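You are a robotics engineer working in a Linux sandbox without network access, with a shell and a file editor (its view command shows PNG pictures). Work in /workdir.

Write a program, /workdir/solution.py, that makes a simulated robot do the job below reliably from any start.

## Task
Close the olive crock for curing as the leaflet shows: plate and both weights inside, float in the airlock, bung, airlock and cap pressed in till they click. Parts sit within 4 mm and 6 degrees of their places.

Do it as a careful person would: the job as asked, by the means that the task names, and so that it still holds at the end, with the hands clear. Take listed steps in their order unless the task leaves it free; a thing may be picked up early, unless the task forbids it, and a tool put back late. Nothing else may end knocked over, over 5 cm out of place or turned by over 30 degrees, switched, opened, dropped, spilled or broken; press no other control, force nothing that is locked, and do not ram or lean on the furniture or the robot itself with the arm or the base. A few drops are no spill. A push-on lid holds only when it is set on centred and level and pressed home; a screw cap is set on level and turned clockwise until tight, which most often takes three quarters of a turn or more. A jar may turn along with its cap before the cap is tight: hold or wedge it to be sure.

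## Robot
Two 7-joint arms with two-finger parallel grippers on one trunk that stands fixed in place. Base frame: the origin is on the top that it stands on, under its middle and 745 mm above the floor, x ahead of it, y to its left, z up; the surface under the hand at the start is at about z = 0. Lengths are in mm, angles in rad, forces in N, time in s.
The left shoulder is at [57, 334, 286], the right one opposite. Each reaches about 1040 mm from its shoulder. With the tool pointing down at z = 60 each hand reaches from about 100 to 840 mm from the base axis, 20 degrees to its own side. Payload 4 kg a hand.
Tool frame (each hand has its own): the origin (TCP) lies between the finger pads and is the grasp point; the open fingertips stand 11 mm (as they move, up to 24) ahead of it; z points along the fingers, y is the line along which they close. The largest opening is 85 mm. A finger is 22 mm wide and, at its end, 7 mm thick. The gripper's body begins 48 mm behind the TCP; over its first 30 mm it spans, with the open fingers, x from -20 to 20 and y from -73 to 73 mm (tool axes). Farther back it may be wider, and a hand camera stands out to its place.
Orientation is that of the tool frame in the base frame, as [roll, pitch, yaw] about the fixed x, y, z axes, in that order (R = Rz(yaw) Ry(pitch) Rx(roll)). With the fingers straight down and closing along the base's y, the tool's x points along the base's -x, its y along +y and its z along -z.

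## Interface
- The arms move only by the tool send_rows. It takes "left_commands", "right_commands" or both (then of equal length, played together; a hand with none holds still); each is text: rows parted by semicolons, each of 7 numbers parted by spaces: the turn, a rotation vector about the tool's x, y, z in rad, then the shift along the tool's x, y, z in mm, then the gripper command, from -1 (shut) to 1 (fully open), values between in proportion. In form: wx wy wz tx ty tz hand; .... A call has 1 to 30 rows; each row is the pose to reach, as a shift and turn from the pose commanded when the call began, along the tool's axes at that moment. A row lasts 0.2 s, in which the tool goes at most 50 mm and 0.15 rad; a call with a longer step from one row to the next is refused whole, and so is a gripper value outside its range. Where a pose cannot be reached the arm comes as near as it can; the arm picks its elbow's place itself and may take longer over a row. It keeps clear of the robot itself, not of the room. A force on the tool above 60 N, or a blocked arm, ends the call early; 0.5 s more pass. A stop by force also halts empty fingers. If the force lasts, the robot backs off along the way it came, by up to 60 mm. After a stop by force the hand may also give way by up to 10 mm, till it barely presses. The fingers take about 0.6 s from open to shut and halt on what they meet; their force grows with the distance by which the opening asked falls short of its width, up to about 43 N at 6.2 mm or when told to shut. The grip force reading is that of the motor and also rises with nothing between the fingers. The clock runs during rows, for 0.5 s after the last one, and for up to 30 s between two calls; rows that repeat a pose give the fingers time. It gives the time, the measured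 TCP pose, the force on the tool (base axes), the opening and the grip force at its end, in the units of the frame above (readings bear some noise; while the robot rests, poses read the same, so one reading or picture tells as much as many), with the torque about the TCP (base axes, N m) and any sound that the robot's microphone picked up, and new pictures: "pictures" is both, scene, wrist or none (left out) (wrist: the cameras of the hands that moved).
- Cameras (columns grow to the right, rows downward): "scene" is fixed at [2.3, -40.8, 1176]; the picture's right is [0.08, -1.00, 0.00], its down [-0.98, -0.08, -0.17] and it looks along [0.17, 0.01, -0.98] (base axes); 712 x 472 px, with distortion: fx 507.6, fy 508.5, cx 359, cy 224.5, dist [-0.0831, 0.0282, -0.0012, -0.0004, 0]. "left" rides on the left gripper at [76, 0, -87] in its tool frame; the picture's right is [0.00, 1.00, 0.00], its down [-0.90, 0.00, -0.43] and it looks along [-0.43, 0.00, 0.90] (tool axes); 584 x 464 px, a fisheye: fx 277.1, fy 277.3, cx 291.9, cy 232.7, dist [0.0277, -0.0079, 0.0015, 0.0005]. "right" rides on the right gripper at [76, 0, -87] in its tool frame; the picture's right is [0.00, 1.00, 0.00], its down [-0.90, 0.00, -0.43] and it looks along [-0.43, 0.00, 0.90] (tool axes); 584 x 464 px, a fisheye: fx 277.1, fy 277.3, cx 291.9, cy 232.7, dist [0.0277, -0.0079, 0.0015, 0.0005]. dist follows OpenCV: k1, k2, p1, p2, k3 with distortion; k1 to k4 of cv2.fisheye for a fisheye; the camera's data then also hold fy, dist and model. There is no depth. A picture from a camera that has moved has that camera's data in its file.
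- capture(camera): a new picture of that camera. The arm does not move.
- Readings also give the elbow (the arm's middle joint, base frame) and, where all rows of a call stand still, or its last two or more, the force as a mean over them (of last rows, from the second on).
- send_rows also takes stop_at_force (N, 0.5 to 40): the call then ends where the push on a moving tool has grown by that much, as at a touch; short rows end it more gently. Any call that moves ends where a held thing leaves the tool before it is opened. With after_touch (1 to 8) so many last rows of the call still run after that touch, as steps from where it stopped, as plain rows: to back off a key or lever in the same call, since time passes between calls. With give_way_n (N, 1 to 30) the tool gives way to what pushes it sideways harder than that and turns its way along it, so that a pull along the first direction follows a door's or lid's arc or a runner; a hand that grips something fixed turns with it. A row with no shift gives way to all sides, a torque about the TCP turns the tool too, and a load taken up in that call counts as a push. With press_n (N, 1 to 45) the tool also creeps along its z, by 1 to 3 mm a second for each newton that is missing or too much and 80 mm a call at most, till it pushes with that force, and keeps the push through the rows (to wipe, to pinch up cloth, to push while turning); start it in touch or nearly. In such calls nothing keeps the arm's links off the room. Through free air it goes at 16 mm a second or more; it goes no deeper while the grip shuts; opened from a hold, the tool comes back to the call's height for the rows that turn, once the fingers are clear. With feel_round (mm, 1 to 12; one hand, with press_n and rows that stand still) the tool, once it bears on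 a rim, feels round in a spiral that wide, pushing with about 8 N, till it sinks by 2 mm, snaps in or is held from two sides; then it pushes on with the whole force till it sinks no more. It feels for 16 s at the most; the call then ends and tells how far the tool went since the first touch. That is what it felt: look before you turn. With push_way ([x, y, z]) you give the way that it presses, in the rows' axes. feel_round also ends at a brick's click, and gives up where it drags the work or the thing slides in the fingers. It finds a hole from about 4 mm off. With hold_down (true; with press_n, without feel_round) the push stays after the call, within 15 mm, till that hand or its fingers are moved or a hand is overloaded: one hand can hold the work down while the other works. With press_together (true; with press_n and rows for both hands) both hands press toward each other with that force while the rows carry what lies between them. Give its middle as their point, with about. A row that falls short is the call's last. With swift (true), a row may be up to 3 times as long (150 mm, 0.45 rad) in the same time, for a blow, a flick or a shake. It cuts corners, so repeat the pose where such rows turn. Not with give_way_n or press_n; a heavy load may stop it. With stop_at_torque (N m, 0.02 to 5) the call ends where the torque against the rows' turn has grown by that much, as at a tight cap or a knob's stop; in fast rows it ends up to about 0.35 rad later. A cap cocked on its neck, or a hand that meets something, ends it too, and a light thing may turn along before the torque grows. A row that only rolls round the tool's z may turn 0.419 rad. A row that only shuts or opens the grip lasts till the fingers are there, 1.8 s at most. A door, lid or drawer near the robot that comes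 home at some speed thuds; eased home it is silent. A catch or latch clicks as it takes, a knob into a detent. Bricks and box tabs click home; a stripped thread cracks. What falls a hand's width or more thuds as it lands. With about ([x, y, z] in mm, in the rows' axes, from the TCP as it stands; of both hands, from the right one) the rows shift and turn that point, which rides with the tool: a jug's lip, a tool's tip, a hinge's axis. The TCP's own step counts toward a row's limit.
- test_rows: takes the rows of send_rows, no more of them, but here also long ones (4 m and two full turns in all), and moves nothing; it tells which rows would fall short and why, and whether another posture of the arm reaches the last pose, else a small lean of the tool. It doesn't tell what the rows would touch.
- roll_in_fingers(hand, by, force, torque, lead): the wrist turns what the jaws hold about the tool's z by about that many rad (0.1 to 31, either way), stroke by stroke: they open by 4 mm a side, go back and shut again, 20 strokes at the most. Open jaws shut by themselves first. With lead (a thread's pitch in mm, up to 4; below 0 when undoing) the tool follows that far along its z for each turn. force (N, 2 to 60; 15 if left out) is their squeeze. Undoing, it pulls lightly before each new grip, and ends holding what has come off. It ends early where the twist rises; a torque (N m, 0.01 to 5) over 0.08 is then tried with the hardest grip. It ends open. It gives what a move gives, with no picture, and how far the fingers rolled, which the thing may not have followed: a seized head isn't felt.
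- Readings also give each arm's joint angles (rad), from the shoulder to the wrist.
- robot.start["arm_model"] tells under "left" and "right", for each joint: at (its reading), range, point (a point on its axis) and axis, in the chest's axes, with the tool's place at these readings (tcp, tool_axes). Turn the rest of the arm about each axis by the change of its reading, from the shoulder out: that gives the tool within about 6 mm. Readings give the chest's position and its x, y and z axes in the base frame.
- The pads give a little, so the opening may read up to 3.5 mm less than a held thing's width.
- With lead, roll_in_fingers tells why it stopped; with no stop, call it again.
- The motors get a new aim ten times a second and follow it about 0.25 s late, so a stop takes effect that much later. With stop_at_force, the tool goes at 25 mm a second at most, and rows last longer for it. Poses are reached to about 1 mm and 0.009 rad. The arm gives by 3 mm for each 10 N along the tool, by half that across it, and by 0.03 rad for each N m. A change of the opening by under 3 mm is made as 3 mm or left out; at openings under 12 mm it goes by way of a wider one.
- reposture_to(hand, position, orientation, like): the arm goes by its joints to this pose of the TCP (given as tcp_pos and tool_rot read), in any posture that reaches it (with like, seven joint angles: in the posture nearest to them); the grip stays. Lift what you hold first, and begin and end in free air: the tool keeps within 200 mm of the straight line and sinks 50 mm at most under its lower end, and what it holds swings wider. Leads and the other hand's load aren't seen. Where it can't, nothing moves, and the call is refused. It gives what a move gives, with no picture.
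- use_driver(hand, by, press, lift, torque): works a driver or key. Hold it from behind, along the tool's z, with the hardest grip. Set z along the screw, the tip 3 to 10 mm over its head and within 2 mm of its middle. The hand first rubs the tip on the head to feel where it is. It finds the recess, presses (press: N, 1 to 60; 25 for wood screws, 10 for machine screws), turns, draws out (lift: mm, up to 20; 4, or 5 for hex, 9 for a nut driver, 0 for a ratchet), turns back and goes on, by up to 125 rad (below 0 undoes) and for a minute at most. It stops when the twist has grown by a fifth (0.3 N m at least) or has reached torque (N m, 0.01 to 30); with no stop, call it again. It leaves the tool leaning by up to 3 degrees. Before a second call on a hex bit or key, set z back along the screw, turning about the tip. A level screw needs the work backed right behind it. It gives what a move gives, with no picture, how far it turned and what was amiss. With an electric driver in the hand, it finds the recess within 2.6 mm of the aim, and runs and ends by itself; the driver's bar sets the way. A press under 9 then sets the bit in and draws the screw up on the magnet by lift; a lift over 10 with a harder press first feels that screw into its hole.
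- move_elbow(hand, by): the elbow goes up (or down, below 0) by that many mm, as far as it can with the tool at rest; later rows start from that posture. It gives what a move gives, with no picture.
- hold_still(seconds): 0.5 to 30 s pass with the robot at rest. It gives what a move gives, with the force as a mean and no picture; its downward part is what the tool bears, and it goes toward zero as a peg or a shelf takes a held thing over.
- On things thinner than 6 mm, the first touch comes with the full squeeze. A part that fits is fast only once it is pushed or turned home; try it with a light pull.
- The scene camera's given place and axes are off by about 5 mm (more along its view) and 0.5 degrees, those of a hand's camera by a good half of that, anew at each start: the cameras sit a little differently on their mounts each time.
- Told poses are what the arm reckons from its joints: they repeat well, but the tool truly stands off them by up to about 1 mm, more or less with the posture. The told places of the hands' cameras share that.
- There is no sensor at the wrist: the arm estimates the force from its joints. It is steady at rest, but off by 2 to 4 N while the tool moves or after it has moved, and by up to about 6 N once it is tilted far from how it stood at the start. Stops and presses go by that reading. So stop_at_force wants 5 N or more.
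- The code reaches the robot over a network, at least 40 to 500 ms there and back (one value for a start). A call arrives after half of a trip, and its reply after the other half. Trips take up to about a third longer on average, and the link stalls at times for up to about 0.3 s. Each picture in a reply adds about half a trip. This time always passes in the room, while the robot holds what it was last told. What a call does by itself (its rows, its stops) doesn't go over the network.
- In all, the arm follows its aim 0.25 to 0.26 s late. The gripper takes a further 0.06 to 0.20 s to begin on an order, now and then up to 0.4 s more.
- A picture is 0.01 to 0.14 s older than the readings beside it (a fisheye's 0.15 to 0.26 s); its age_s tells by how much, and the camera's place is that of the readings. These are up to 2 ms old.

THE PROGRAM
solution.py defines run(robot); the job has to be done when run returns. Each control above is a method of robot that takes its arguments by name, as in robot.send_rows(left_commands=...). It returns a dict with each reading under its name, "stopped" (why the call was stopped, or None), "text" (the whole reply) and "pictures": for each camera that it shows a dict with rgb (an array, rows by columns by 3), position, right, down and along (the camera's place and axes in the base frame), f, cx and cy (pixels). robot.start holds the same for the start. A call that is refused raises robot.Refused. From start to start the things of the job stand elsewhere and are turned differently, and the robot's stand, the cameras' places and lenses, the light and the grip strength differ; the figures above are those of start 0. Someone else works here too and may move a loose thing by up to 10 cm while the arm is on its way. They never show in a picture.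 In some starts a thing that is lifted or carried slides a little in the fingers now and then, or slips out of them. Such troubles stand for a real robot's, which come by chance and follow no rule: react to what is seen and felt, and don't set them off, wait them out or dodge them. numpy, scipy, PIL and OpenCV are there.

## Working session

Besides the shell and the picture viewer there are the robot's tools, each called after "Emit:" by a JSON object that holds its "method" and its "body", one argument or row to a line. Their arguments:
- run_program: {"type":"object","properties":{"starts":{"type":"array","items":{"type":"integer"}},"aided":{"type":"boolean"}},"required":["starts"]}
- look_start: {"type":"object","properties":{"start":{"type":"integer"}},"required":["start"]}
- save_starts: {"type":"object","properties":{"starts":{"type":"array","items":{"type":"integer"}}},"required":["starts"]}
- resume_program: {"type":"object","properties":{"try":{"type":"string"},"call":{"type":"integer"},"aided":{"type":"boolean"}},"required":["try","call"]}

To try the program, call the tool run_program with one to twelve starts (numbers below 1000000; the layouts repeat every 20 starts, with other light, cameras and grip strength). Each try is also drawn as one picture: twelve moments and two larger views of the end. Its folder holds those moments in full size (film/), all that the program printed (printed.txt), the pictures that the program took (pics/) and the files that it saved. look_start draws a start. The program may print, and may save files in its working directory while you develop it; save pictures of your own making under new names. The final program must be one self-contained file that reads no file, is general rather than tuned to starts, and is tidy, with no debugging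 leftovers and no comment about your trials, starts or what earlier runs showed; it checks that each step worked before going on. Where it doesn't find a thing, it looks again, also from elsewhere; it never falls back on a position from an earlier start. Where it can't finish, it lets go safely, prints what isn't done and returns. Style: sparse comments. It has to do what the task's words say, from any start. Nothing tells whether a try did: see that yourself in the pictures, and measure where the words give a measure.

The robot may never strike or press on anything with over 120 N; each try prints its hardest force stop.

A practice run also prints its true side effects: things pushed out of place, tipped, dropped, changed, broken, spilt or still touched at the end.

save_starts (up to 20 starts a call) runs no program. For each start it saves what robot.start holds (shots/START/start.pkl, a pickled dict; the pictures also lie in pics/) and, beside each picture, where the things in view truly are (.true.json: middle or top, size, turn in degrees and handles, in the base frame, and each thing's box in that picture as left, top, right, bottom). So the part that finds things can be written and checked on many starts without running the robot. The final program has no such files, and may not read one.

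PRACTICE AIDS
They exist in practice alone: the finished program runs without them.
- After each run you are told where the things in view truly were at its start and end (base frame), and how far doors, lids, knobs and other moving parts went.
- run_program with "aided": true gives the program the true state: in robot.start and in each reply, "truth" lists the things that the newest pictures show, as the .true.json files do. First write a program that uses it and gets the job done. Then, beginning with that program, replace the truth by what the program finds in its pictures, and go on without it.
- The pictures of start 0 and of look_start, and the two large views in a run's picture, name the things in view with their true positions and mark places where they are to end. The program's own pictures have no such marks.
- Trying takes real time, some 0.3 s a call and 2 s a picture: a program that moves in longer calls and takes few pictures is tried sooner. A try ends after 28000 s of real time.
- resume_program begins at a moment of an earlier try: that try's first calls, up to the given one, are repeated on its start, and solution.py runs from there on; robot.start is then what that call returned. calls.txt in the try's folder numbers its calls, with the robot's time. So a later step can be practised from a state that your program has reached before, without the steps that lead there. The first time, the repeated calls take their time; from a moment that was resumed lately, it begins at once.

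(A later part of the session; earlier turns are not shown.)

```bash
cd /workdir; cat src/c_arm.py
```

```text
class Arm:
    def __init__(self, robot, side):
        self.robot, self.side = robot, side
        self.reading = robot.start
        self.model = robot.start['arm_model'][side]
        self.chest = np.array(robot.start['chest position'], float)
        self.shoulder = np.array(self.model['point'][0]) * FLAT + self.chest
        self.lens = self.pose.inverse() @ camera_of(robot.start['pictures'][side])
        self.mount = Pose([0, 0, 0])
        self.opening = 85.0
        self.load = self.taken = self.held = None
        self.clicked = False

    def read(self, key):
        return np.array(self.reading[f'{self.side}_{key}'], float)

    @property
    def pose(self):
        return Pose(self.read('tcp_pos'), Rotation.from_euler('xyz', self.read('tool_rot')).as_matrix())

    @property
    def gap(self):
        return float(self.read('finger_gap'))

    def holds(self, part):
        return max(part.width - 5, part.squeeze + 1.2) < self.gap < part.width + 3

    def look(self):
        picture = self.robot.capture(camera=self.side)['pictures'][self.side]
        return View(picture, self.mount, camera_of(picture) @ self.lens.inverse(), self.gap)

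    def bearing(self, point):
        return np.arctan2(point[1] - self.shoulder[1], point[0] - self.shoulder[0])

    def twist(self, pose):
        """The tool's yaw about the arm's plane; the last joint ends at 0 and at 2 pi."""
        return (pose.yaw - self.bearing(pose.p - 309 * pose.R[:, 2])) % (2 * np.pi)

    def forward(self, joints):
        frame, axes, points = Pose(self.chest), [], []
        for axis, point, angle in zip(self.model['axis'], self.model['point'], joints - self.model['at']):
            axes.append(frame.R @ axis)
            points.append(frame.place(point))
            R = turn(np.array(axis) * angle)
            frame = frame @ Pose(point - R @ point, R)
        return frame @ Pose(self.model['tcp'], np.array(self.model['tool_axes']).T), np.array(axes), np.array(points)

    def posture(self, pose):
        """Joint angles that reach the pose with the elbow up and room in every joint, or None."""
        wrist = pose.p - 309 * pose.R[:, 2]
        if not 250 < np.linalg.norm(wrist - self.shoulder) < 722:
            return None
        sign, free = -self.model['axis'][0][2], [0, 1, 3, 4, 5, 6]
        for elbow in (0, 0.6, -0.6):
            joints = np.array([-sign * self.bearing(wrist), 0.4, elbow, 1.7, 0, 1.0, sign * (np.pi - self.twist(pose))])
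            for _ in range(20):
                tool, axes, points = self.forward(joints)
                error = np.r_[pose.p - tool.p, 200 * tool.R @ turn_between(tool.R, pose.R)]
                if np.linalg.norm(error) < 0.5:
                    room = np.minimum(*((np.array(self.model['range']) - joints[:, None]) * [-1, 1]).T)
                    if np.all(room > [0.2, 0.2, 0.2, 0.03, 0.3, 0.1, 0.4 if elbow else 0.25]):
                        return joints
                    break
                jacobian = np.c_[np.cross(axes, tool.p - points), 200 * axes][free].T
                step = np.linalg.solve(jacobian.T @ jacobian + 20 * np.eye(6), jacobian.T @ error)
                joints[free] += step * min(1, 0.4 / np.abs(step).max())
        return None

    def reaches(self, *poses):
        return all(self.posture(pose) is not None for pose in poses)

    def rows(self, poses):
        base = self.pose.inverse()
        steps = [base @ pose for pose in poses]
        grip = np.clip(self.opening / 42.5 - 1, -1, 1)
        rows = [np.r_[turn_between(np.eye(3), step.R), step.p, grip] for step in steps]
        return {f'{self.side}_commands': '; '.join(' '.join(f'{v:.4f}' for v in row) for row in rows)}

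    def send(self, poses, **options):
        self.reading = self.robot.send_rows(**self.rows(poses), pictures='none', **options)
        self.clicked |= 'snap' in self.reading['text']
        return self.reading['stopped']

    def follow(self, poses):
        """Goes through the poses, which are expected to lie in free air."""
        for first in range(0, len(poses), 20):
            stopped = self.send(poses[first:first + 20])
            if stopped:
                raise Trouble(f'the {self.side} arm was stopped: {stopped}')

    def line(self, goal, step):
        start = self.pose
        spin = turn_between(start.R, goal.R)
        count = int(max(np.linalg.norm(goal.p - start.p) / step, np.linalg.norm(spin) / 0.12)) + 1
        return [Pose(start.p + (goal.p - start.p) * s, start.R @ turn(spin * s))
                for s in np.linspace(0, 1, count + 1)[1:]]

    def glide(self, goal, step=30):
        self.follow(self.line(goal, step))

    def settle(self, goal, within=0.35):
        for _ in range(4):
            self.follow(self.line(goal, 20) + [goal])
            if np.linalg.norm(self.pose.p - goal.p) < within:
                break

    def swing(self, goal):
        """A straight move whose turn keeps off the end of the last joint."""
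        start = self.pose
        yaw = self.twist(goal) - self.twist(start) + wrap(
            self.bearing(goal.p - 309 * goal.R[:, 2]) - self.bearing(start.p - 309 * start.R[:, 2]))
        rest = turn_between(turn(yaw * UP) @ start.R, goal.R)
        count = int(max(np.linalg.norm(goal.p - start.p) / 32, (abs(yaw) + np.linalg.norm(rest)) / 0.11)) + 1
        self.follow([Pose(start.p + (goal.p - start.p) * s, turn(yaw * s * UP) @ start.R @ turn(rest * s))
                     for s in np.linspace(0, 1, count + 1)])

    def rise(self, z):
        if self.pose.p[2] < z - 1:
            self.glide(self.pose.at_height(z))

    def misses(self, goal):
        return np.linalg.norm(self.pose.p - goal.p) > 5 or np.linalg.norm(turn_between(self.pose.R, goal.R)) > 0.05

    def travel(self, goal, height):
        """Goes to the goal by way of that height, moving by the joints and ending with the elbow up."""
        self.rise(height)
        over = goal.at_height(max(height, goal.p[2]))
        joints = self.posture(over)
        try:
            if joints is None:
                self.swing(over)
            else:
                self.reading = self.robot.reposture_to(
                    hand=self.side, position=over.p.tolist(), like=joints.tolist(),
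                    orientation=Rotation.from_matrix(over.R).as_euler('xyz').tolist())
        except self.robot.Refused:
            self.swing(over)
        self.settle(goal, 3)
        if self.misses(goal):
            raise Trouble(f'the {self.side} arm fell short')

    def carry(self, goal):
        """Takes a load to the goal, in a level line if the arm can."""
        self.rise(goal.p[2])
        self.swing(goal)
        self.settle(goal, 2)
        if self.misses(goal):
            self.travel(goal, goal.p[2] + 60)

    def lower(self, depth, force):
        """Goes straight down until something pushes back; tells whether it did."""
        return bool(self.send(self.line(self.pose + -depth * UP, 4.5), stop_at_force=force))

    def push(self, force, **options):
        self.send([self.pose] * 8, press_n=force, push_way=(self.pose.R.T @ -UP).tolist(), **options)

    def set_fingers(self, opening):
        self.opening = opening
        self.send([self.pose] * 2)
```

```bash
cd /workdir; head -c 29000 src/d_job.py
```

```text
@dataclass(eq=False)
class Thing:
    part: Part
    pose: Pose
    quality: float = 1
    doubtful: bool = False  # it may have toppled and hasn't had a close look yet
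    view: View = None       # the picture in which it was measured in its seat
    rest: Pose = None       # where it is to be laid down for a better grasp
    bumps: tuple = ()       # closing lines with which the fingers came down on something
    balks: int = 0          # how often it has not gone in with this grasp

    @property
    def middle(self):
        return self.part.middle(self.pose)

    def overlaps(self, other):
        reach = max(28 if thing.part is WEIGHT else thing.part.radius for thing in (self, other))
        return np.linalg.norm((self.middle - other.middle)[:2]) < reach


def hand_spheres(gap):
    side = [(0, s * (gap / 2 + 8), 0, 14) for s in (-1, 1)] + [(0, s * (gap / 4 + 34), -45, 20) for s in (-1, 1)]
    back = [(0, 0, -85, 42), (0, 0, -140, 48), (0, 0, -210, 50), (0, 0, -290, 52), (76, 0, -95, 28), (55, 0, -170, 45)]
    return np.array(side + back, float)


def grasp_of(part, R, hold, floors):
    """The tool with these axes, aimed at that height of the part, as deep as the floors (normal, level) allow."""
    depth = min((hold * up[2] - level - 11 * abs(up @ R[:, 0])) / -(up @ R[:, 2]) for up, level in floors)
    return Pose(hold * UP + (min(depth, 14) - fingertip(part.width)) * R[:, 2], R)


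YAWS = np.radians(np.arange(0, 360, 15))
STEEP = np.radians(57)
STATIONS = ((300, 290, np.pi), (230, 220, 2.0), (380, 300, np.pi), (230, 220, -2.0), (300, 40, np.pi))
STEPS = (((PLATE, CROCK), (WEIGHT, PLATE), (WEIGHT, PLATE)),
         ((LID, CROCK), (BUNG, LID), (AIRLOCK, BUNG), (FLOAT, AIRLOCK), (CAP, AIRLOCK)))
ATTEMPTS = 12


class Job:
    def __init__(self, robot):
        self.arms = Arm(robot, 'left'), Arm(robot, 'right')
        self.troubles = Trouble, robot.Refused
        self.loose, self.fitted, self.dismissed = [], [], []
        self.stations = cycle(STATIONS)
        self.spare = None   # a free, flat spot
        self.edge = None    # the hands stay to the right of this

    @property
    def top(self):
        return max([CROCK.height] + [thing.part.seat + thing.part.height for thing in self.fitted])

    @property
    def clear(self):
        return self.top + 100

    def park(self, arm):
        side = np.sign(arm.shoulder[1])
        aside = max([310] + [280 + side * thing.pose.p[1] for thing in self.fitted[:1]])
        arm.travel(Pose([270, side * aside, 370], tool_axes(np.pi)), self.clear)

    def look_at(self, arm, point, height, twist, back=55):
        R = tool_axes(arm.bearing(point) + twist)
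        goal = Pose(point * FLAT + height * UP - back * R[:, 0], R)
        arm.rise(height)
        arm.swing(goal)
        arm.settle(goal, 3)
        return arm.look()

    def known(self, part):
        return next((thing for thing in self.loose if thing.part is part), None)

    def dismiss(self, thing):
        self.loose.remove(thing)
        self.dismissed.append(thing)

    def scan(self, view, parts, centre, reach):
        """Adds the best matches to the loose things: none that overlap, and no more than the job has."""
        things = list(self.loose)
        for part in parts:
            tilts = part.tilts if self.fitted else (0,)
            things += [Thing(part, pose, quality, len(tilts) > 1) for tilt in tilts
                       for quality, pose in find(view, part, rest_poses(part, view.camera.p, tilt), centre, reach)
                       if pose.p[0] > -15 and quality > (0.5 if pose.p[0] < 520 else 0.75)]
        self.loose = []
        for thing in sorted(things, key=lambda thing: 0.3 * sum(map(thing.overlaps, self.dismissed)) - thing.quality):
            others = self.loose + self.fitted
            if sum(other.part is thing.part for other in others) < thing.part.count and not any(map(thing.overlaps, others)):
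                self.loose.append(thing)

    def survey(self, arm, parts, x, aside, yaw):
        y = aside * np.sign(arm.shoulder[1])
        arm.travel(Pose([x, y, 360], tool_axes(yaw)), self.clear)
        self.scan(arm.look(), parts, [300, y], 380)

    def seek(self, arm, part):
        for _ in STATIONS:
            if not self.known(part):
                self.survey(arm, [part], *next(self.stations))
        if not self.known(part):
            raise Trouble(f'the {part.name} is not to be seen')
        return self.known(part)

    def confirm(self, view, thing, reach):
        """Updates the thing's pose; if it has gone, looks for it nearby."""
        pose = relocate(view, thing.part, thing.pose, reach)
        if pose is None:
            self.dismiss(thing)
            self.scan(view, [thing.part], thing.middle, 130)
            raise Trouble(f'the {thing.part.name} is not where it was')
        thing.pose = pose

    def calibrate(self, arm, part):
        """Finds how the camera sits on its mount from four views of a large part."""
        thing, views, seeds = self.seek(arm, part), [], []
        for height, twist, back in ((250, 1.57, 65), (130, 1.57, 0), (130, 4.71, 0), (250, 4.71, 65)):
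            views.append(self.look_at(arm, thing.pose.p, height, twist, back))
            guesses = [relocate(views[-1], part, thing.pose + rise * UP, 25, 4) for rise in (-7, 0, 7)]
            if not any(guesses):
                self.confirm(views[-1], thing, 25)
            seeds.append(max(filter(None, guesses), key=lambda pose: views[-1].agreement(part, pose)))
        guess = Pose(np.mean([seed.p for seed in seeds], 0) * FLAT + part.stands * UP, seeds[1].R)
        pose = fit(part, views, guess, (5, 5, 0, 0, 0, 0.1 * bool(part.period)),
                   mount_spread=(3, 3, 4, 0.006, 0.006, 0.006), reaches=(3, 4, 3, 2, 2), seeds=seeds)
        if min(view.agreement(part, pose) for view in views) < 0.6:
            thing.pose = seeds[-1].at_height(part.stands)
            raise Trouble(f'the views of the {part.name} disagree')
        arm.mount, thing.pose, self.spare = views[0].mount, pose, pose.p

    def follow_crock(self, arm, base):
        """Measures a fitted thing from high above; the crock and all that is in it have moved along with it."""
        view = self.look_at(arm, base.pose.p, self.top + 130, np.clip(arm.twist(arm.pose), 1.4, 4.9))
        if arm.load:
            view.hide(arm.load.part, view.tool @ arm.held)
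        pose = relocate(view, base.part, base.pose, 25, 0) or relocate(view, base.part, base.pose, 120, 0, 0.5)
        if pose is None:
            raise Trouble(f'the {base.part.name} is not to be seen')
        move = pose @ base.pose.inverse()
        for thing in self.fitted:
            thing.pose, thing.view = move @ thing.pose, view

    def clearance(self, tool, gap, target):
        """The hand's distance from the table, the robot, the other things, the leaflet and the room at the left."""
        spheres = hand_spheres(gap)
        centres = tool.place(spheres[:, :3])
        posts = [(*arm.shoulder[:2], 62, 350) for arm in self.arms] + [(20, 0, 58, 120)]
        posts += [(*thing.middle[:2], thing.part.radius, thing.middle[2] + thing.part.height / 2)
                  for thing in self.loose + self.fitted
                  if not thing.overlaps(target) and (thing.part is not target.part or thing.part.count > 1)]
        x, y, radius, top = np.array(posts).T
        aside = np.hypot(centres[:, :1] - x, centres[:, 1:2] - y) - radius
        room = np.hypot(np.maximum(aside, 0), np.maximum(centres[:, 2:] - top, 0)).min(1)
        walls = np.min([centres[:, 2] - 5, (centres - [500, 0, 0]) @ unit(np.array([-1, 0, 0.7])), self.edge - centres[:, 1]], 0)
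        return min((room - spheres[:, 3]).min(), (walls - spheres[:, 3])[2:].min())

    def examine(self, arm, thing):
        """Finds out how a disturbed thing lies, from close views of its ends."""
        views, way = [], -heading(arm.bearing(thing.middle))
        arm.opening = 85
        for _ in range(3):
            lying = thing.part.swivels(thing.pose)
            axis = unit(thing.pose.R[:, 2] * FLAT) if lying else np.cross(way, UP)
            way = axis if axis @ way < 0 else -axis
            tools = [Pose(thing.middle, tool_axes(yaw, lean)) @ Pose([0, 0, -60])
                     for yaw in YAWS for lean in np.arange(-0.7, 0.71, 0.1)]
            slope = 0.45 if lying and views else 1
            tools.sort(key=lambda tool: -unit(tool.place(arm.lens.p) - thing.middle) @ (way + slope * UP))
            tool = next((tool for tool in tools if self.clearance(tool, 85, thing) > 15 and arm.reaches(tool)), None)
            if tool:
                arm.travel(tool, self.clear)
                views.append(arm.look())
                thing.pose = identify(views, thing.part, thing.middle) or thing.pose
        if not views or np.median([view.agreement(thing.part, thing.pose) for view in views]) < CREDIBLE:
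            self.dismiss(thing)
            raise Trouble(f'the {thing.part.name} is not where it seemed to be')
        thing.doubtful = False

    def grasps(self, arm, thing, laying=False):
        """The tool's poses in the part's frame that are within reach, the most upright and free first.
        They suit the way to its seat or, with laying, putting it down on its side."""
        part, up, options = thing.part, thing.pose.R[2], []
        below = lambda up: (up, part.lowest(up) + 2.5)
        along = 0 if part.period else np.arctan2(up[1], up[0])
        for yaw in (along, along + np.pi) if part.swivels(thing.pose) else YAWS:
            for lean in np.radians(np.arange(-180, 180, 4)):
                R = tool_axes(yaw, lean)
                later = -unit(R[:, 2] * FLAT) if laying else UP
                tilt = np.arccos(np.clip(min(-up @ R[:, 2], -later @ R[:, 2]), -1, 1))
                if tilt > STEEP:
                    continue
                grasp = (grasp_of(part, R, part.waist, [below(up), below(later)]) if laying else
                         grasp_of(part, R, part.hold, [below(up), (UP, part.floor)]))
                tool = thing.pose @ grasp
                room = self.clearance(tool, part.width + part.play, thing)
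                if room > 2 or up[2] > 0.9:
                    cost = 10 * tilt + 0.6 * max(0, 20 - room) + 0.3 * abs(abs(arm.twist(tool) - np.pi) - 1.4)
                    cost += 0.02 * max(0, tool.place(arm.lens.p)[0] - 440)
                    options.append((cost + sum(5 * (line @ tool.R[:, 1]) ** 2 for line in thing.bumps), grasp))
        return (grasp for _, grasp in sorted(options, key=lambda option: option[0])
                if arm.reaches(thing.pose @ grasp, thing.pose @ grasp + 100 * UP))

    def admits(self, arm, part, goal, grasp):
        tool = goal @ grasp
        return self.clearance(tool, part.width + part.play, Thing(part, goal)) > 5 and arm.reaches(tool, tool + 60 * UP)

    def plan(self, arm, thing, seats):
        """Chooses a grasp. Where none lets a toppled part go to its seat, it gets a place to be laid down first."""
        part, thing.rest = thing.part, None
        direct = lambda thing: next((grasp for grasp in self.grasps(arm, thing)
                                     if any(self.admits(arm, part, seat, grasp) for seat in seats)), None)
        grasp = direct(thing)
        if grasp:
            return grasp
        places = [rest_pose(part, self.spare + shift * heading(yaw), 90, yaw) for shift in (0, -35, 35) for yaw in YAWS]
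        places = [(place, direct(Thing(part, place))) for place in places if 90 in part.tilts]
        places = sorted(((place, grasp) for place, grasp in places if grasp),
                        key=lambda item: -self.clearance(item[0] @ item[1], part.width + part.play, Thing(part, item[0])))
        for grasp in self.grasps(arm, thing, True):
            for place, _ in places:
                thing.rest = place @ upright([0, 0, 0], -np.arctan2(grasp.R[1, 2], grasp.R[0, 2]))
                if self.admits(arm, part, thing.rest, grasp):
                    return grasp
        self.dismiss(thing)
        raise Trouble(f'the {part.name} is out of reach')

    def fetch(self, arm, thing, grasp):
        part, views = thing.part, []
        arm.opening = part.width + part.play
        arm.travel(thing.pose @ grasp + 100 * UP, self.clear)
        views.append(arm.look())
        self.confirm(views[0], thing, 25)
        for height, depth in ((90, 55), (35, 35)):
            expected = thing.pose
            arm.settle(expected @ grasp + height * UP, 1)
            blocked = arm.lower(depth, 10) and arm.pose.p[2] > (expected @ grasp).p[2] + height - depth + 2
            views.append(arm.look())
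            self.confirm(views[-1], thing, 12)
            if thing.pose.apart(expected) > 4:
                raise Trouble(f'the {part.name} has shifted')
            if blocked:
                thing.bumps += (arm.pose.R[:, 1],)
                raise Trouble(f'the fingers did not get round the {part.name}')
            thing.pose = fit(part, views[-2:], thing.pose, (2, 2, 2, 0, 0, 0.05 * part.swivels(thing.pose)))
        arm.settle(thing.pose @ grasp, 0.6)
        arm.set_fingers(part.squeeze)
        if not arm.holds(part):
            raise Trouble(f'the fingers missed the {part.name}')
        self.loose.remove(thing)
        arm.load = thing
        arm.taken = arm.held = Pose((arm.pose.inverse() @ thing.pose).p * [1, 0, 1], grasp.R.T)
        arm.glide(arm.pose + 30 * UP, 10)

    def track(self, arm):
        """Looks how the load sits in the fingers now."""
        view, part = arm.look(), arm.load.part
        if not arm.holds(part):
            raise Trouble(f'the {part.name} has slipped out')
        merit = lambda held: view.agreement(part, view.tool @ held) - 0.1 * (np.linalg.norm(held.p - arm.held.p) > 2)
        refine = lambda held: view.tool.inverse() @ fit(part, [view], view.tool @ held, (0.4, 0.5, 2, 0, 0, 0), view.tool.R)
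        slid = max((arm.taken + [0, 0, slide] for slide in range(-8, 15)), key=merit)
        held = max(refine(arm.held), refine(slid), key=merit)
        if merit(held) > 0.35:
            arm.held = held
        view.hide(part, view.tool @ arm.held)
        return view

    def sight(self, part, goal, held):
        """Where the camera sees the seat past the load."""
        tool = goal.at_height(self.top + 30) @ held.inverse()
        camera = tool.place([76, 0, -87])
        angle = np.radians(-8 if part in (PLATE, LID) else 5)
        ray = tool.R @ [-np.sin(angle), 0, np.cos(angle)]
        return tool + (goal.p - camera - ray * (self.top - camera[2]) / ray[2]) * FLAT

    def seats(self, arm, part, base):
        """The poses in which the part counts as fitted."""
        centre = base.pose.at_height(part.seat)
        if part is WEIGHT:
            seats = [centre @ upright([0, 0, 0], yaw) @ Pose([0, 32, 0]) for yaw in (0, np.pi)]
            return [seat for seat in seats if not any(t.part is WEIGHT and t.pose.apart(seat) < 20 for t in self.fitted)]
        yaws = (np.pi / 2, -np.pi / 2) if part is PLATE else YAWS
        return [upright(centre.p, arm.bearing(centre.p) + yaw) for yaw in yaws]

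    def aim(self, arm, base):
        """Carries the load to just over its seat; gives the seat."""
        part, grasp = arm.load.part, arm.held.inverse()
        options = [seat for seat in self.seats(arm, part, base) if self.clearance(seat @ grasp, 85, base) > 5
                   and arm.reaches(seat @ grasp, self.sight(part, seat, arm.held))]
        if not options:
            raise Trouble(f'the seat of the {part.name} is out of reach')
        goal = min(options, key=lambda seat: abs(arm.twist(seat @ grasp) - np.clip(arm.twist(arm.pose), 1.4, 4.9)))
        sight = self.sight(part, goal, arm.held)
        arm.carry(sight)
        view, before = self.track(arm), base.pose
        for thing in self.fitted:
            if thing.part is WEIGHT and base.part is PLATE:
                view.hide(WEIGHT, thing.pose)
        seen = relocate(view, base.part, before, 20, 0, 0)
        if seen and seen.apart(before) < 4:
            base.pose = fit(base.part, [base.view, view], before, (2, 2, 0, 0, 0, 0))
        else:
            self.follow_crock(arm, base)
            if base.pose.apart(before) > 4:
                raise Trouble('the crock has moved')
            arm.carry(sight)
        goal = base.pose @ before.inverse() @ goal
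        arm.glide((goal @ arm.held.inverse()).at_height(sight.p[2]), 20)
        for _ in range(2):
            arm.settle(goal.at_height(self.top + 9) @ arm.held.inverse(), 1)
            held = arm.held
            self.track(arm)
            if np.linalg.norm(arm.held.p - held.p) < 1.5:
                break
        arm.settle(goal.at_height(self.top + 3) @ arm.held.inverse())
        return goal

    def insert(self, arm, goal):
        """Lowers the load into its seat; tells whether it went in."""
        part = arm.load.part
        offset = lambda: (arm.pose @ arm.held).p - goal.p
        if part is FLOAT:   # the fingers don't fit into the airlock, so the float sinks the rest of the way
            return not arm.lower(part.seat + offset()[2] + part.floor - self.top - 1.5, 7)
        arm.lower(offset()[2] + 10, 7)
        if abs(offset()[2]) > 3.5:
            self.track(arm)
        if offset()[2] > 3.5 and part is not WEIGHT:
            arm.push(10, feel_round=3)
            self.track(arm)
        if part is LID and offset()[2] < 3.5:
            arm.settle(arm.pose + -offset() * FLAT, 0.5)
        return offset()[2] < 3.5

    def release(self, arm):
        part = arm.load.part
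        arm.set_fingers(part.width + part.play)
        arm.load = None
        arm.glide(arm.pose + 40 * UP, 12)

    def press(self, arm, part, goal):
        arm.opening = part.tips
        top = part.seat + part.height
        arm.settle(Pose(goal.p * FLAT + (top + 10 + fingertip(part.tips)) * UP, tool_axes(arm.pose.yaw)), 0.6)
        arm.lower(14, 6)
        for force in (15, 25, 35, 45):
            if not arm.clicked:
                arm.push(force)
        for _ in range(4):
            if not arm.clicked and arm.read('contact_force')[2] < 53:
                arm.send(arm.line(arm.pose + -2.5 * UP, 1.3))
        for _ in range(2):
            arm.send(arm.line(arm.pose + 20 * UP, 10))

    def inspect(self, arm, part, goal):
        """Looks at the part in its seat, if need be from two sides; one that sits badly counts as loose again."""
        twist, seen = arm.twist(arm.pose), None
        for twist in (twist, twist + 1.5 * np.sign(np.pi - twist)):
            view = self.look_at(arm, self.fitted[0].pose.p, max(self.top, part.seat + part.height) + 80, twist)
            pose = relocate(view, part, goal, 15, 0)
            if pose and pose.apart(goal) < 3 and abs(wrap(pose.yaw - goal.yaw)) < 0.07:
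                return Thing(part, pose, view=view)
            seen = pose or seen
        if arm.clicked or seen and part is FLOAT:   # held by its seat, so it is the lid that has slid a little
            return Thing(part, seen or goal, view=view)
        if seen:
            self.loose.insert(0, Thing(part, seen))
        raise Trouble(f'the {part.name} is not in its place')

    def place(self, arm, part, base):
        if arm.load is None:
            thing = self.seek(arm, part)
            if thing.doubtful:
                self.examine(arm, thing)
            self.fetch(arm, thing, self.plan(arm, thing, self.seats(arm, part, base)))
        if arm.load.rest or arm.load.balks > 1:
            self.set_down(arm, arm.load.rest or arm.load.pose)
            raise Trouble(f'the {part.name} had to be put down for a better grasp')
        goal = self.aim(arm, base)
        arm.clicked = False
        if not self.insert(arm, goal):
            arm.load.balks += 1
            raise Trouble(f'the {part.name} did not go in')
        self.release(arm)
        for _ in range(3):
            if part.tips:
                self.press(arm, part, goal)
            thing = self.inspect(arm, part, goal)
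            if arm.clicked or not part.tips:
                self.fitted.append(thing)
                return
        self.loose.insert(0, thing)
        raise Trouble(f'the {part.name} did not click')

    def recover(self, arm):
        if arm.load and not arm.holds(arm.load.part):
            arm.load = None
        if arm.load is None and arm.opening < arm.gap + 3:
            arm.set_fingers(min(arm.gap + 15, 85))
        arm.rise(self.clear)

    def persist(self, arm, step, *arguments):
        for attempt in range(ATTEMPTS):
            try:
                if attempt:
                    self.recover(arm)
                return step(arm, *arguments)
            except self.troubles as trouble:
                print(trouble)
        raise Trouble('too many attempts')

    def set_down(self, arm, rest):
        tool = rest @ arm.held.inverse()
        arm.carry(tool.at_height(max(160, arm.pose.p[2])))
        arm.settle(tool + 20 * UP, 1)
        arm.lower(30, 6)
        part, pose = arm.load.part, arm.pose @ arm.held
        if arm.load.balks and part in (FLOAT, CAP) and part.swivels(pose):   # lying, their two ends look much alike
            pose = swivelled(part, pose, np.pi)
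        self.loose.insert(0, Thing(part, pose))
        self.release(arm)

    def withdraw(self, arm):
        self.recover(arm)
        if arm.load:
            self.set_down(arm, arm.load.pose)
        self.park(arm)

    def assemble(self):
        station = next(self.stations)
        for arm in reversed(self.arms):
            self.persist(arm, self.survey, (OPEN_CROCK, LID, PLATE, WEIGHT, CAP, FLOAT, AIRLOCK, BUNG), *station)
        found = self.persist(self.arms[0], self.seek, OPEN_CROCK)
        self.edge = 150 + max(thing.pose.p[1] for thing in self.loose)
        self.loose.remove(found)
        self.fitted.append(Thing(CROCK, found.pose.at_height(0)))
        for steps in STEPS:
            first = self.known(steps[0][0])
            arm, other = self.arms if first is None or first.pose.p[1] > 0 else self.arms[::-1]
            self.persist(other, self.park)
            self.persist(arm, self.calibrate, steps[0][0])
            self.persist(arm, self.follow_crock, self.fitted[0])
            for part, base in steps:
                self.persist(arm, self.place, part, next(thing for thing in self.fitted if thing.part is base))


def run(robot):
    job = Job(robot)
    try:
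        job.assemble()
    except Trouble:
        parts = [part.name for steps in STEPS for part, _ in steps]
        print('Not fitted:', ', '.join(parts[len(job.fitted[1:]):]))
    for arm in job.arms:
        with suppress(Trouble):
            job.persist(arm, job.withdraw)
```

```bash
cd /workdir; cat dev/brief.sh; cat src/z_dev.py; cat src/x_tip.py; ls runs | tail -8; dev/brief.sh runs/021_start56 200 | tail -70
```

```text
#!/bin/sh
grep -v "find #" $1/out.txt | grep -v "stop_at_force': 10}.*gap=[0-9.]* $" | grep -v "press_n': [0-9]*}.*gap=[0-9.]* $" | sed 's/\["stopped in row.*force on the tool changed.*/TOUCH/' | cut -c1-${2:-170}


import inspect as _inspect, json as _json, sys as _sys, traceback as _tb
_LOG, _T = [], {'truth': None}
_NAME = {'crock': 'olive crock', 'plate': 'pressing plate', 'weight': 'half-moon weight', 'lid': 'crock lid', 'bung': 'rubber bung', 'airlock': 'airlock body', 'float': 'airlock float', 'cap': 'airlock cap'}


def _true(part, near):
    ts = [t for t in _T['truth'] or [] if t['name'] == _NAME[part.name]]
    if not ts:
        return ''
    mid = near.place([0, 2.6 * (part is WEIGHT), part.height / 2])
    t = min(ts, key=lambda t: np.linalg.norm(np.array(t['centre']) - mid))
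    d = mid - [*t['centre'][:2], sum(t['foot_top_z']) / 2]
    return f"err={d.round(1).tolist()}" + (f" yaw={np.degrees(wrap((near.yaw - np.radians(t['yaw'])) * 2) / 2):.1f}" if part.period else '') + (f" TILT={t['tilt']}" if t['tilt'] > 1 else '')


def _look(self):
    reply = self.robot.capture(camera=self.side)
    picture = reply['pictures'][self.side]
    view = View(picture, self.mount, camera_of(picture) @ self.lens.inverse(), self.gap)
    stack = [f for f in _inspect.stack()[1:8] if not f.function.startswith('_')]
    part = next((f.frame.f_locals['part'].name for f in stack if 'part' in f.frame.f_locals), '')
    tag = '<'.join([f.function for f in stack if f.function != 'look_at'][:2])
    _T['truth'] = reply.get('truth')
    _LOG.append(dict(tag=tag + ' ' + part, side=self.side, p=view.tool.p.tolist(), R=view.tool.R.tolist(), gap=self.gap, truth=reply.get('truth'), clock=self.reading['clock'],
                     mount=[self.mount.p.tolist(), self.mount.R.tolist()], held=self.load and [self.held.p.tolist(), self.held.R.tolist()]))
    _json.dump(_LOG, open('log.json', 'w'))
    view.number = len(_LOG) - 1
    return view


def _wrap(owner, name, after):
    inner = getattr(owner, name) if owner else globals()[name]

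    def _outer(*a, **k):
        result = inner(*a, **k)
        after(result, *a, **k)
        return result
    setattr(owner, name, _outer) if owner else globals().__setitem__(name, _outer)


def _sent(stopped, arm, poses, **o):
    odd = [l[:140] for l in arm.reading['text'].split('\n') if not l.startswith(('clock', 'left_', 'right_', 'chest')) and 'joints allow' not in l]
    o.pop('push_way', None)
    if odd or o:
        print(f"  {arm.reading['clock']:6.1f} {arm.side} {o or ''} p={arm.pose.p.round(1).tolist()} F={arm.read('contact_force').tolist()} gap={arm.gap}", odd or '')


Arm.look = _look
_wrap(Arm, 'send', _sent)
_wrap(None, 'find', lambda r, view, part, poses, centre, reach, rise=3: (r or reach < 200 and reach != 20 or poses[0].p[2] > 50) and print(f"   find #{view.number} {part.name} t{np.degrees(poses[0].tilt):.0f} r{reach}:", '; '.join(f"{q:.2f} {p.p.round(1).tolist()} {_true(part, p)}" for q, p in r)))
_wrap(Job, 'calibrate', lambda r, job, arm, part: print('  mount', arm.side, arm.mount.p.round(2), np.degrees(turn_between(np.eye(3), arm.mount.R)).round(2)))
_wrap(Job, 'plan', lambda g, job, arm, thing, goals: print(f"{arm.reading['clock']:6.1f} PLAN {thing.part.name} at {thing.pose.p.round().tolist()} tilt {np.degrees(thing.pose.tilt):.0f} lean {np.degrees(np.arctan2(g.R[2, 0], -g.R[2, 2])):.0f} relay {thing.rest is not None} twist {arm.twist(thing.pose @ g):.2f} room {job.clearance(thing.pose @ g, thing.part.width + thing.part.play, thing):.0f}"))
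_wrap(Job, 'fetch', lambda r, job, arm, thing, grasp: print(f"   held {arm.held.p.round(1).tolist()} gap {arm.gap} from {arm.load.pose.p.round(1).tolist()} {_true(thing.part, arm.load.pose)}"))
_wrap(Job, 'track', lambda v, job, arm: print(f"   track #{v.number} {arm.held.p.round(1).tolist()} foot-seat {(arm.pose @ arm.held).p[2] - arm.load.part.seat:.1f} gap {arm.gap} {_true(arm.load.part, v.tool @ arm.held)}"))
_wrap(Job, 'inspect', lambda r, job, arm, part, goal: print(f"{arm.reading['clock']:6.1f} DONE {part.name} off {(r.pose.p - goal.p).round(1).tolist()}"))
_wrap(Job, 'insert', lambda r, job, arm, goal: print(f"   inserted {r} off {((arm.pose @ arm.held).p - goal.p).round(1).tolist()} foot-seat {(arm.pose @ arm.held).p[2] - arm.load.part.seat:.1f}"))
_wrap(None, 'identify', lambda r, views, part, at: print('  identify', len(views), r and f"tilt {np.degrees(r.tilt):.0f} yaw {np.degrees(r.yaw):.0f} {[round(float(v.agreement(part, r)), 2) for v in views]} {_true(part, r)}"))
_run = run


def run(robot):
    _sys.stdout = open('out.txt', 'w', buffering=1)
    try:
        _run(robot)
    except Exception:
        _tb.print_exc(file=_sys.stdout)
    _sys.stdout = _sys.__stdout__
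    print(''.join(l for l in open('out.txt') if not l.startswith(' ') and not l[:4].strip().replace('.', '').isdigit())[-500:])


_TIPS = [dict(bung=90, airlock=180, float=180, cap=180), dict(bung=180, airlock=90, float=90, cap=90)]
STEPS = STEPS[1:]
_place, _tipped = Job.place, set()


def _tip(self, arm, part, rng, tilt):
    for step in (90, 180)[:tilt // 90]:
        thing = self.seek(arm, part)
        thing.doubtful and self.examine(arm, thing)
        below = lambda up: (up, part.lowest(up) + 2.5)
        if step == 90:
            grasps = list(self.grasps(arm, thing, True))
        else:
            up = thing.pose.R[2]
            grasps = [grasp_of(part, tool_axes(np.arctan2(up[1], up[0]) + y, np.radians(l)), part.waist, [below(up), below(-UP)])
                      for l in (135, -135, 140, -140, 130, -130) for y in (0, np.pi)]
            grasps = [g for g in grasps if (thing.pose @ g).R[2, 2] < -0.5 and self.admits(arm, part, thing.pose, g)]
        found = None
        for grasp in grasps:
            for _ in range(40):
                yaw = rng.uniform(0, 6.28) if step == tilt else arm.bearing(self.spare) + rng.choice([-1, 1]) * rng.uniform(1.4, 1.9)
                place = rest_pose(part, self.spare + rng.uniform(0, 35) * heading(rng.uniform(0, 7)), step, yaw) + 2 * UP
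                if step == 90:
                    place = place @ upright([0, 0, 0], -np.arctan2(grasp.R[1, 2], grasp.R[0, 2]))
                if self.admits(arm, part, place, grasp):
                    found = grasp, place
                    break
            if found:
                break
        if not found:
            print('HARNESS no way', part.name, step)
            break
        self.fetch(arm, thing, found[0])
        self.set_down(arm, found[1])
        print(f"{arm.reading['clock']:6.1f} HARNESS laid {part.name} {step}")
    thing = self.known(part)
    thing.pose, thing.doubtful = rest_pose(part, thing.middle + rng.uniform(-4, 4, 3), int(rng.choice(part.tilts)), thing.pose.yaw) if tilt == 180 else rest_pose(part, thing.middle, 90, np.arctan2(thing.pose.R[1, 2], thing.pose.R[0, 2]) + rng.choice([0, np.pi])), True


def _placing(self, arm, part, base):
    seed = int(abs(arm.robot.start['pictures']['scene']['position'][2]) * 1000 + abs(arm.robot.start['right_tcp_pos'][0]) * 10)
    if len(part.tilts) > 1 and part not in _tipped:
        _tipped.add(part)
        try:
            _tip(self, arm, part, np.random.default_rng(seed + len(_tipped)), _TIPS[_KIND][part.name])
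        except self.troubles as trouble:
            print('HARNESS', trouble)
            if arm.load:
                arm.load.balks = 2
            else:
                _tipped.remove(part)
            raise
    return _place(self, arm, part, base)


Job.place = _placing
019_start49
020_start50
020_start53
020_start54
021_start53
021_start55
021_start56
021_start57
 184.2 HARNESS laid bung 180
  identify 1 tilt 180 yaw 0 [0.65] err=[1.2, 0.6, 1.2] TILT=180
  identify 2 tilt 180 yaw 0 [0.66, 0.73] err=[1.3, 0.6, 1.3] TILT=180
  identify 3 tilt 180 yaw 0 [0.67, 0.73, 0.73] err=[1.3, 0.6, 1.2] TILT=180
 229.5 PLAN bung at [339.0, -295.0, 33.0] tilt 180 lean -136 relay True twist 0.98 room 41
   held [8.8, -0.0, 8.5] gap 28.1 from [337.8, -294.4, 31.8] err=[-0.2, 1.6, -0.2] TILT=180
   266.8 right {'stop_at_force': 6} p=[322.3, -345.3, 31.2] F=[1.8, 0.2, 2.0] gap=27.8 TOUCH
the bung had to be put down for a better grasp
 272.9 PLAN bung at [322.0, -345.0, 19.0] tilt 90 lean -44 relay False twist 0.55 room 37
   held [17.6, -0.0, 34.9] gap 27.8 from [323.3, -343.6, 19.7] err=[1.0, 1.1, 0.1] TILT=90
   track #28 [17.4, 0.2, 34.4] foot-seat 41.0 gap 27.8 err=[1.1, -0.1, 1.8]
   track #29 [17.3, 0.4, 34.6] foot-seat 19.7 gap 28.9 err=[1.4, 0.0, 1.6]
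   309.5 right {'stop_at_force': 7} p=[377.9, -2.1, 176.3] F=[-0.2, 0.3, 2.3] gap=28.9 TOUCH
   track #30 [17.3, 0.3, 34.5] foot-seat 9.6 gap 28.9 err=[0.6, -0.4, 1.5]
   313.0 right {'press_n': 10, 'feel_round': 3} p=[378.7, -3.2, 169.7] F=[-0.2, -0.8, 4.5] gap=28.9 ['the right tool went since the first touch: [0.6, -1.0, -6.6]', 'stopped in row 8 (right hand): it 
   track #31 [17.0, 0.6, 34.8] foot-seat 3.1 gap 28.9 err=[1.3, 0.3, 1.4]
   inserted True off [0.7, -0.4, 3.1] foot-seat 3.1
   319.6 right {'stop_at_force': 6} p=[377.1, 9.3, 183.2] F=[-0.2, 1.2, 1.3] gap=6.3 TOUCH
   323.9 right {'press_n': 25} p=[377.2, 9.5, 182.1] F=[-2.9, -3.0, 23.6] gap=6.3 ['heard: snap']
 329.3 DONE bung off [0.6, 0.6, 0.0]
   held [33.1, -0.0, 45.2] gap 34.8 from [441.5, -457.8, 8.1] err=[1.5, 0.2, 1.1]
   375.7 right {'stop_at_force': 6} p=[375.2, -321.0, 29.0] F=[0.0, -0.8, 3.6] gap=34.8 TOUCH
 378.3 HARNESS laid airlock 90
  identify 1 tilt 90 yaw -50 [0.65] err=[0.8, 0.4, -0.1] TILT=91
  identify 2 tilt 90 yaw -51 [0.65, 0.53] err=[1.1, 0.3, 0.2] TILT=91
  identify 3 tilt 90 yaw -51 [0.64, 0.5, 0.75] err=[1.1, 0.2, 0.2] TILT=91
 414.2 PLAN airlock at [339.0, -277.0, 23.0] tilt 90 lean -44 relay False twist 5.75 room 36
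   held [34.1, 0.0, 52.7] gap 34.8 from [339.4, -277.0, 20.9] err=[1.1, 0.1, -2.1] TILT=91
   track #42 [34.1, 0.0, 52.7] foot-seat 44.8 gap 34.8 err=[2.2, 0.5, 0.3]
   track #43 [34.1, 0.0, 52.7] foot-seat 22.6 gap 34.8 err=[2.5, 0.6, 0.2]
   463.6 right {'stop_at_force': 7} p=[365.9, 9.8, 207.0] F=[-1.1, 0.3, 1.5] gap=34.8 TOUCH
   inserted True off [0.4, 0.2, 2.4] foot-seat 2.4
   471.7 right {'stop_at_force': 6} p=[377.6, 10.2, 231.1] F=[-0.7, 1.5, 1.3] gap=23.7 TOUCH
   478.2 right {'press_n': 35} p=[378.1, 10.4, 229.8] F=[-5.6, -5.9, 34.4] gap=23.3 ['heard: snap']
   479.5 right  p=[377.6, 9.6, 231.1] F=[0.1, 2.1, 0.2] gap=23.7 ['stopped in row 3 (right hand): the held thing left the tool; the commanded pose is now the measured one']
 483.8 DONE airlock off [-0.7, 0.3, 0.0]
HARNESS the float is not where it was
the float is not where it was
  identify 1 tilt 180 yaw 0 [0.76] err=[0.9, -1.1, -1.3]
  identify 2 tilt 180 yaw 0 [0.78, 0.78] err=[1.5, -0.2, -0.4]
  identify 3 tilt 180 yaw 0 [0.78, 0.78, 0.76] err=[1.5, -0.1, -0.4]
   held [20.0, 0.0, 2.8] gap 21.5 from [343.4, -454.3, 42.9] err=[0.4, -1.3, -2.1]
   601.8 right {'stop_at_force': 6} p=[346.7, -312.2, 32.1] F=[1.0, -1.5, 3.6] gap=21.5 TOUCH
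 604.6 HARNESS laid float 90
  identify 1 tilt 90 yaw -112 [0.76] err=[1.1, -0.0, -0.5] TILT=89
  identify 2 tilt 90 yaw 68 [0.89, 0.76] err=[1.9, 2.2, 0.6] TILT=89
  identify 3 tilt 90 yaw -112 [0.72, 0.89, 0.8] err=[1.4, 1.2, 0.4] TILT=89
 639.9 PLAN float at [354.0, -284.0, 16.0] tilt 90 lean 48 relay False twist 1.95 room 20
the float has shifted
 663.9 PLAN float at [356.0, -280.0, 16.0] tilt 90 lean 48 relay False twist 1.93 room 19
the float has shifted
 680.5 PLAN float at [356.0, -280.0, 16.0] tilt 90 lean 48 relay False twist 1.94 room 20
the float has shifted
 696.2 PLAN float at [356.0, -280.0, 15.0] tilt 90 lean 48 relay False twist 1.93 room 19
the float has shifted
 712.1 PLAN float at [355.0, -281.0, 16.0] tilt 90 lean 48 relay False twist 1.94 room 20
the float has shifted
 728.5 PLAN float at [355.0, -280.0, 16.0] tilt 90 lean 48 relay False twist 1.94 room 19
the float has shifted
 744.5 PLAN float at [356.0, -279.0, 15.0] tilt 90 lean 48 relay False twist 1.93 room 19
the float has shifted
 761.7 PLAN float at [356.0, -280.0, 16.0] tilt 90 lean 48 relay False twist 1.93 room 19
the float has shifted
 777.8 PLAN float at [355.0, -280.0, 16.0] tilt 90 lean 48 relay False twist 1.94 room 19
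the float has shifted
 793.9 PLAN float at [356.0, -279.0, 15.0] tilt 90 lean 48 relay False twist 1.93 room 19
the float has shifted
 810.0 PLAN float at [355.0, -281.0, 16.0] tilt 90 lean 48 relay False twist 1.94 room 19
the float has shifted
Not fitted: float, cap
```

```bash
cd /workdir; cat dev/lib.py dev/data.py dev/idtest.py
```

```text
import sys,json,glob,os
sys.path.insert(0,'/workdir/dev')
import data, cam
from cam import save
for f in ('a_head','b_parts','b_view','b_find'):
    if os.path.exists(f'/workdir/src/{f}.py'): exec(compile(open(f'/workdir/src/{f}.py').read(),f,'exec'))
NAME={'crock': 'olive crock', 'plate': 'pressing plate', 'weight': 'half-moon weight', 'lid': 'crock lid', 'bung': 'rubber bung', 'airlock': 'airlock body', 'float': 'airlock float', 'cap': 'airlock cap'}
PARTS={p.name:p for p in (CROCK,PLATE,WEIGHT,LID,BUNG,AIRLOCK,FLOAT,CAP)}
RUNS=sorted(glob.glob('/workdir/runs/009_*')+glob.glob('/workdir/runs/010_*'))
NONE=Pose([0,0,0])
def tool(r): return Pose(r['p'],r['R'])
def view(r,mount=None): return View(data.pic(r),mount or (Pose(*r['mount']) if 'mount' in r else NONE),tool(r),r['gap'])
def truths(r,part):
    out=[]
    for t in r['truth'] or []:
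        if t['name']==NAME[part.name]:
            pose=upright(np.array(t['centre'])*FLAT+(sum(t['foot_top_z'])/2-part.height/2)*UP,np.radians(t['yaw']))
            if part.name=="weight": pose=pose+-2.4*pose.R[:,1]
            pose.raw=t; out.append(pose)
    return out
def show(v,items,centre=None,size=200,out=400,mask=True,gamma=.8,label=''):
    c=v.project(items[0][1].place([0,0,items[0][0].height/2])) if centre is None else np.array(centre)
    s=out/size
    M=np.array([[s,0,(out-1)/2-s*c[0]],[0,s,(out-1)/2-s*c[1]]])
    rgb=(255*(v.lens['rgb']/255)**gamma).astype(np.uint8)
    if mask:
        e=cv2.morphologyEx(v.hidden,cv2.MORPH_GRADIENT,np.ones((2,2),np.uint8))>0; rgb[e]=rgb[e]*.5+np.array([0,0,127])
    im=cv2.warpAffine(rgb,M,(out,out),flags=cv2.INTER_CUBIC)
    for part,pose in items:
        pts,n,t,sh=v.edges(part,pose,3)
        px=v.project(pose.place(pts))
        for q,u,h in zip(px,t,sh):
            a=np.round(M@[*q,1]).astype(int); good=np.linalg.norm(q-u)<1 and h>1
            cv2.circle(im,(int(a[0]),int(a[1])),1,(0,255,0) if good else (255,0,255),-1)
    cv2.putText(im,label,(3,12),0,.42,(0,255,255),1)
    return im
def grid(name,ims,cols):
    ims=list(ims)
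    while len(ims)%cols: ims.append(ims[0]*0)
    save(name,np.vstack([np.hstack(ims[i:i+cols]) for i in range(0,len(ims),cols)]))
import sys,json,glob,os
sys.path.insert(0,'/workdir/dev')
from cam import *
from fitdev import loadpng
def records(run):
    log=json.load(open(run+'/log.json'))
    files={c:[f for f in sorted(glob.glob(f'{run}/pics/*_{c}.png')) if not os.path.basename(f).startswith('000_')] for c in ('left','right')}
    n={'left':0,'right':0}
    for r in log:
        r['file']=files[r['side']][n[r['side']]]; n[r['side']]+=1; r['run']=run
    return log
def pic(r): return loadpng(r['file'])
from lib import *
import sys
def sets():
    for run in sorted(glob.glob('/workdir/runs/*/log.json')):
        run=os.path.dirname(run)
        if run.split('/')[-1]<'018': continue
        rs=data.records(run); g=[]
        for i,r in enumerate(rs):
            if r['tag'].startswith('examine'):
                g.append(i)
                if len(g)==3: yield run,rs,g; g=[]
            else: g=[]
def ident(views, part, at, th):
    poses = [pose for view in views for tilt in part.tilts for _, pose in find(view, part, rest_poses(part, at, tilt), at, 20)[:1]]
    poses += [swivelled(part, pose, np.pi) for pose in poses if part.swivels(pose)]
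    poses = [fit(part, views, pose, (3, 3, 2, 0, 0, 0.1 * part.swivels(pose))) for pose in poses]
    poses = [pose for pose in poses if -3 < pose.p[2] + part.lowest(pose.R[2]) < 10]
    out={}
    for p in poses:
        k=(round(np.degrees(p.tilt)),int(round(np.degrees(p.yaw)/30))%12*30 if part.swivels(p) else 0)
        out[k]=max(out.get(k,-99),round(sum(np.sum(v.matches(part,p)-th) for v in views)))
    return sorted(out.items(),key=lambda kv:-kv[1])[:3]
F2=replace(FLOAT,pieces=((drum(10.5,0.3,38.7),ANY),(disc(8.1,0),DARK),(disc(9.3,40),ANY)))
C2=replace(CAP,pieces=((drum(21.4,0.3,13.8),ANY),(disc(18.1,0),DARK),(disc(20.2,15),ANY)))
for run,rs,g in sets():
    part=PARTS[rs[g[0]]['tag'].split()[-1]]; ts=[t for t in rs[g[0]]['truth'] if t['name']==NAME[part.name]]
    if not ts or (len(sys.argv)>1 and part.name not in sys.argv[1:]): continue
    t=ts[0]; vs=[view(rs[i]) for i in g]
    print(run[-11:],g[0],part.name,'true',t['tilt'],*[ident(vs,P,np.array(t['centre']),th) for P,th in ((part,.5),(part,.3))+((({'float':F2,'cap':C2}[part.name],.4),) if part.name in('float','cap') else ())],sep='  ')
```

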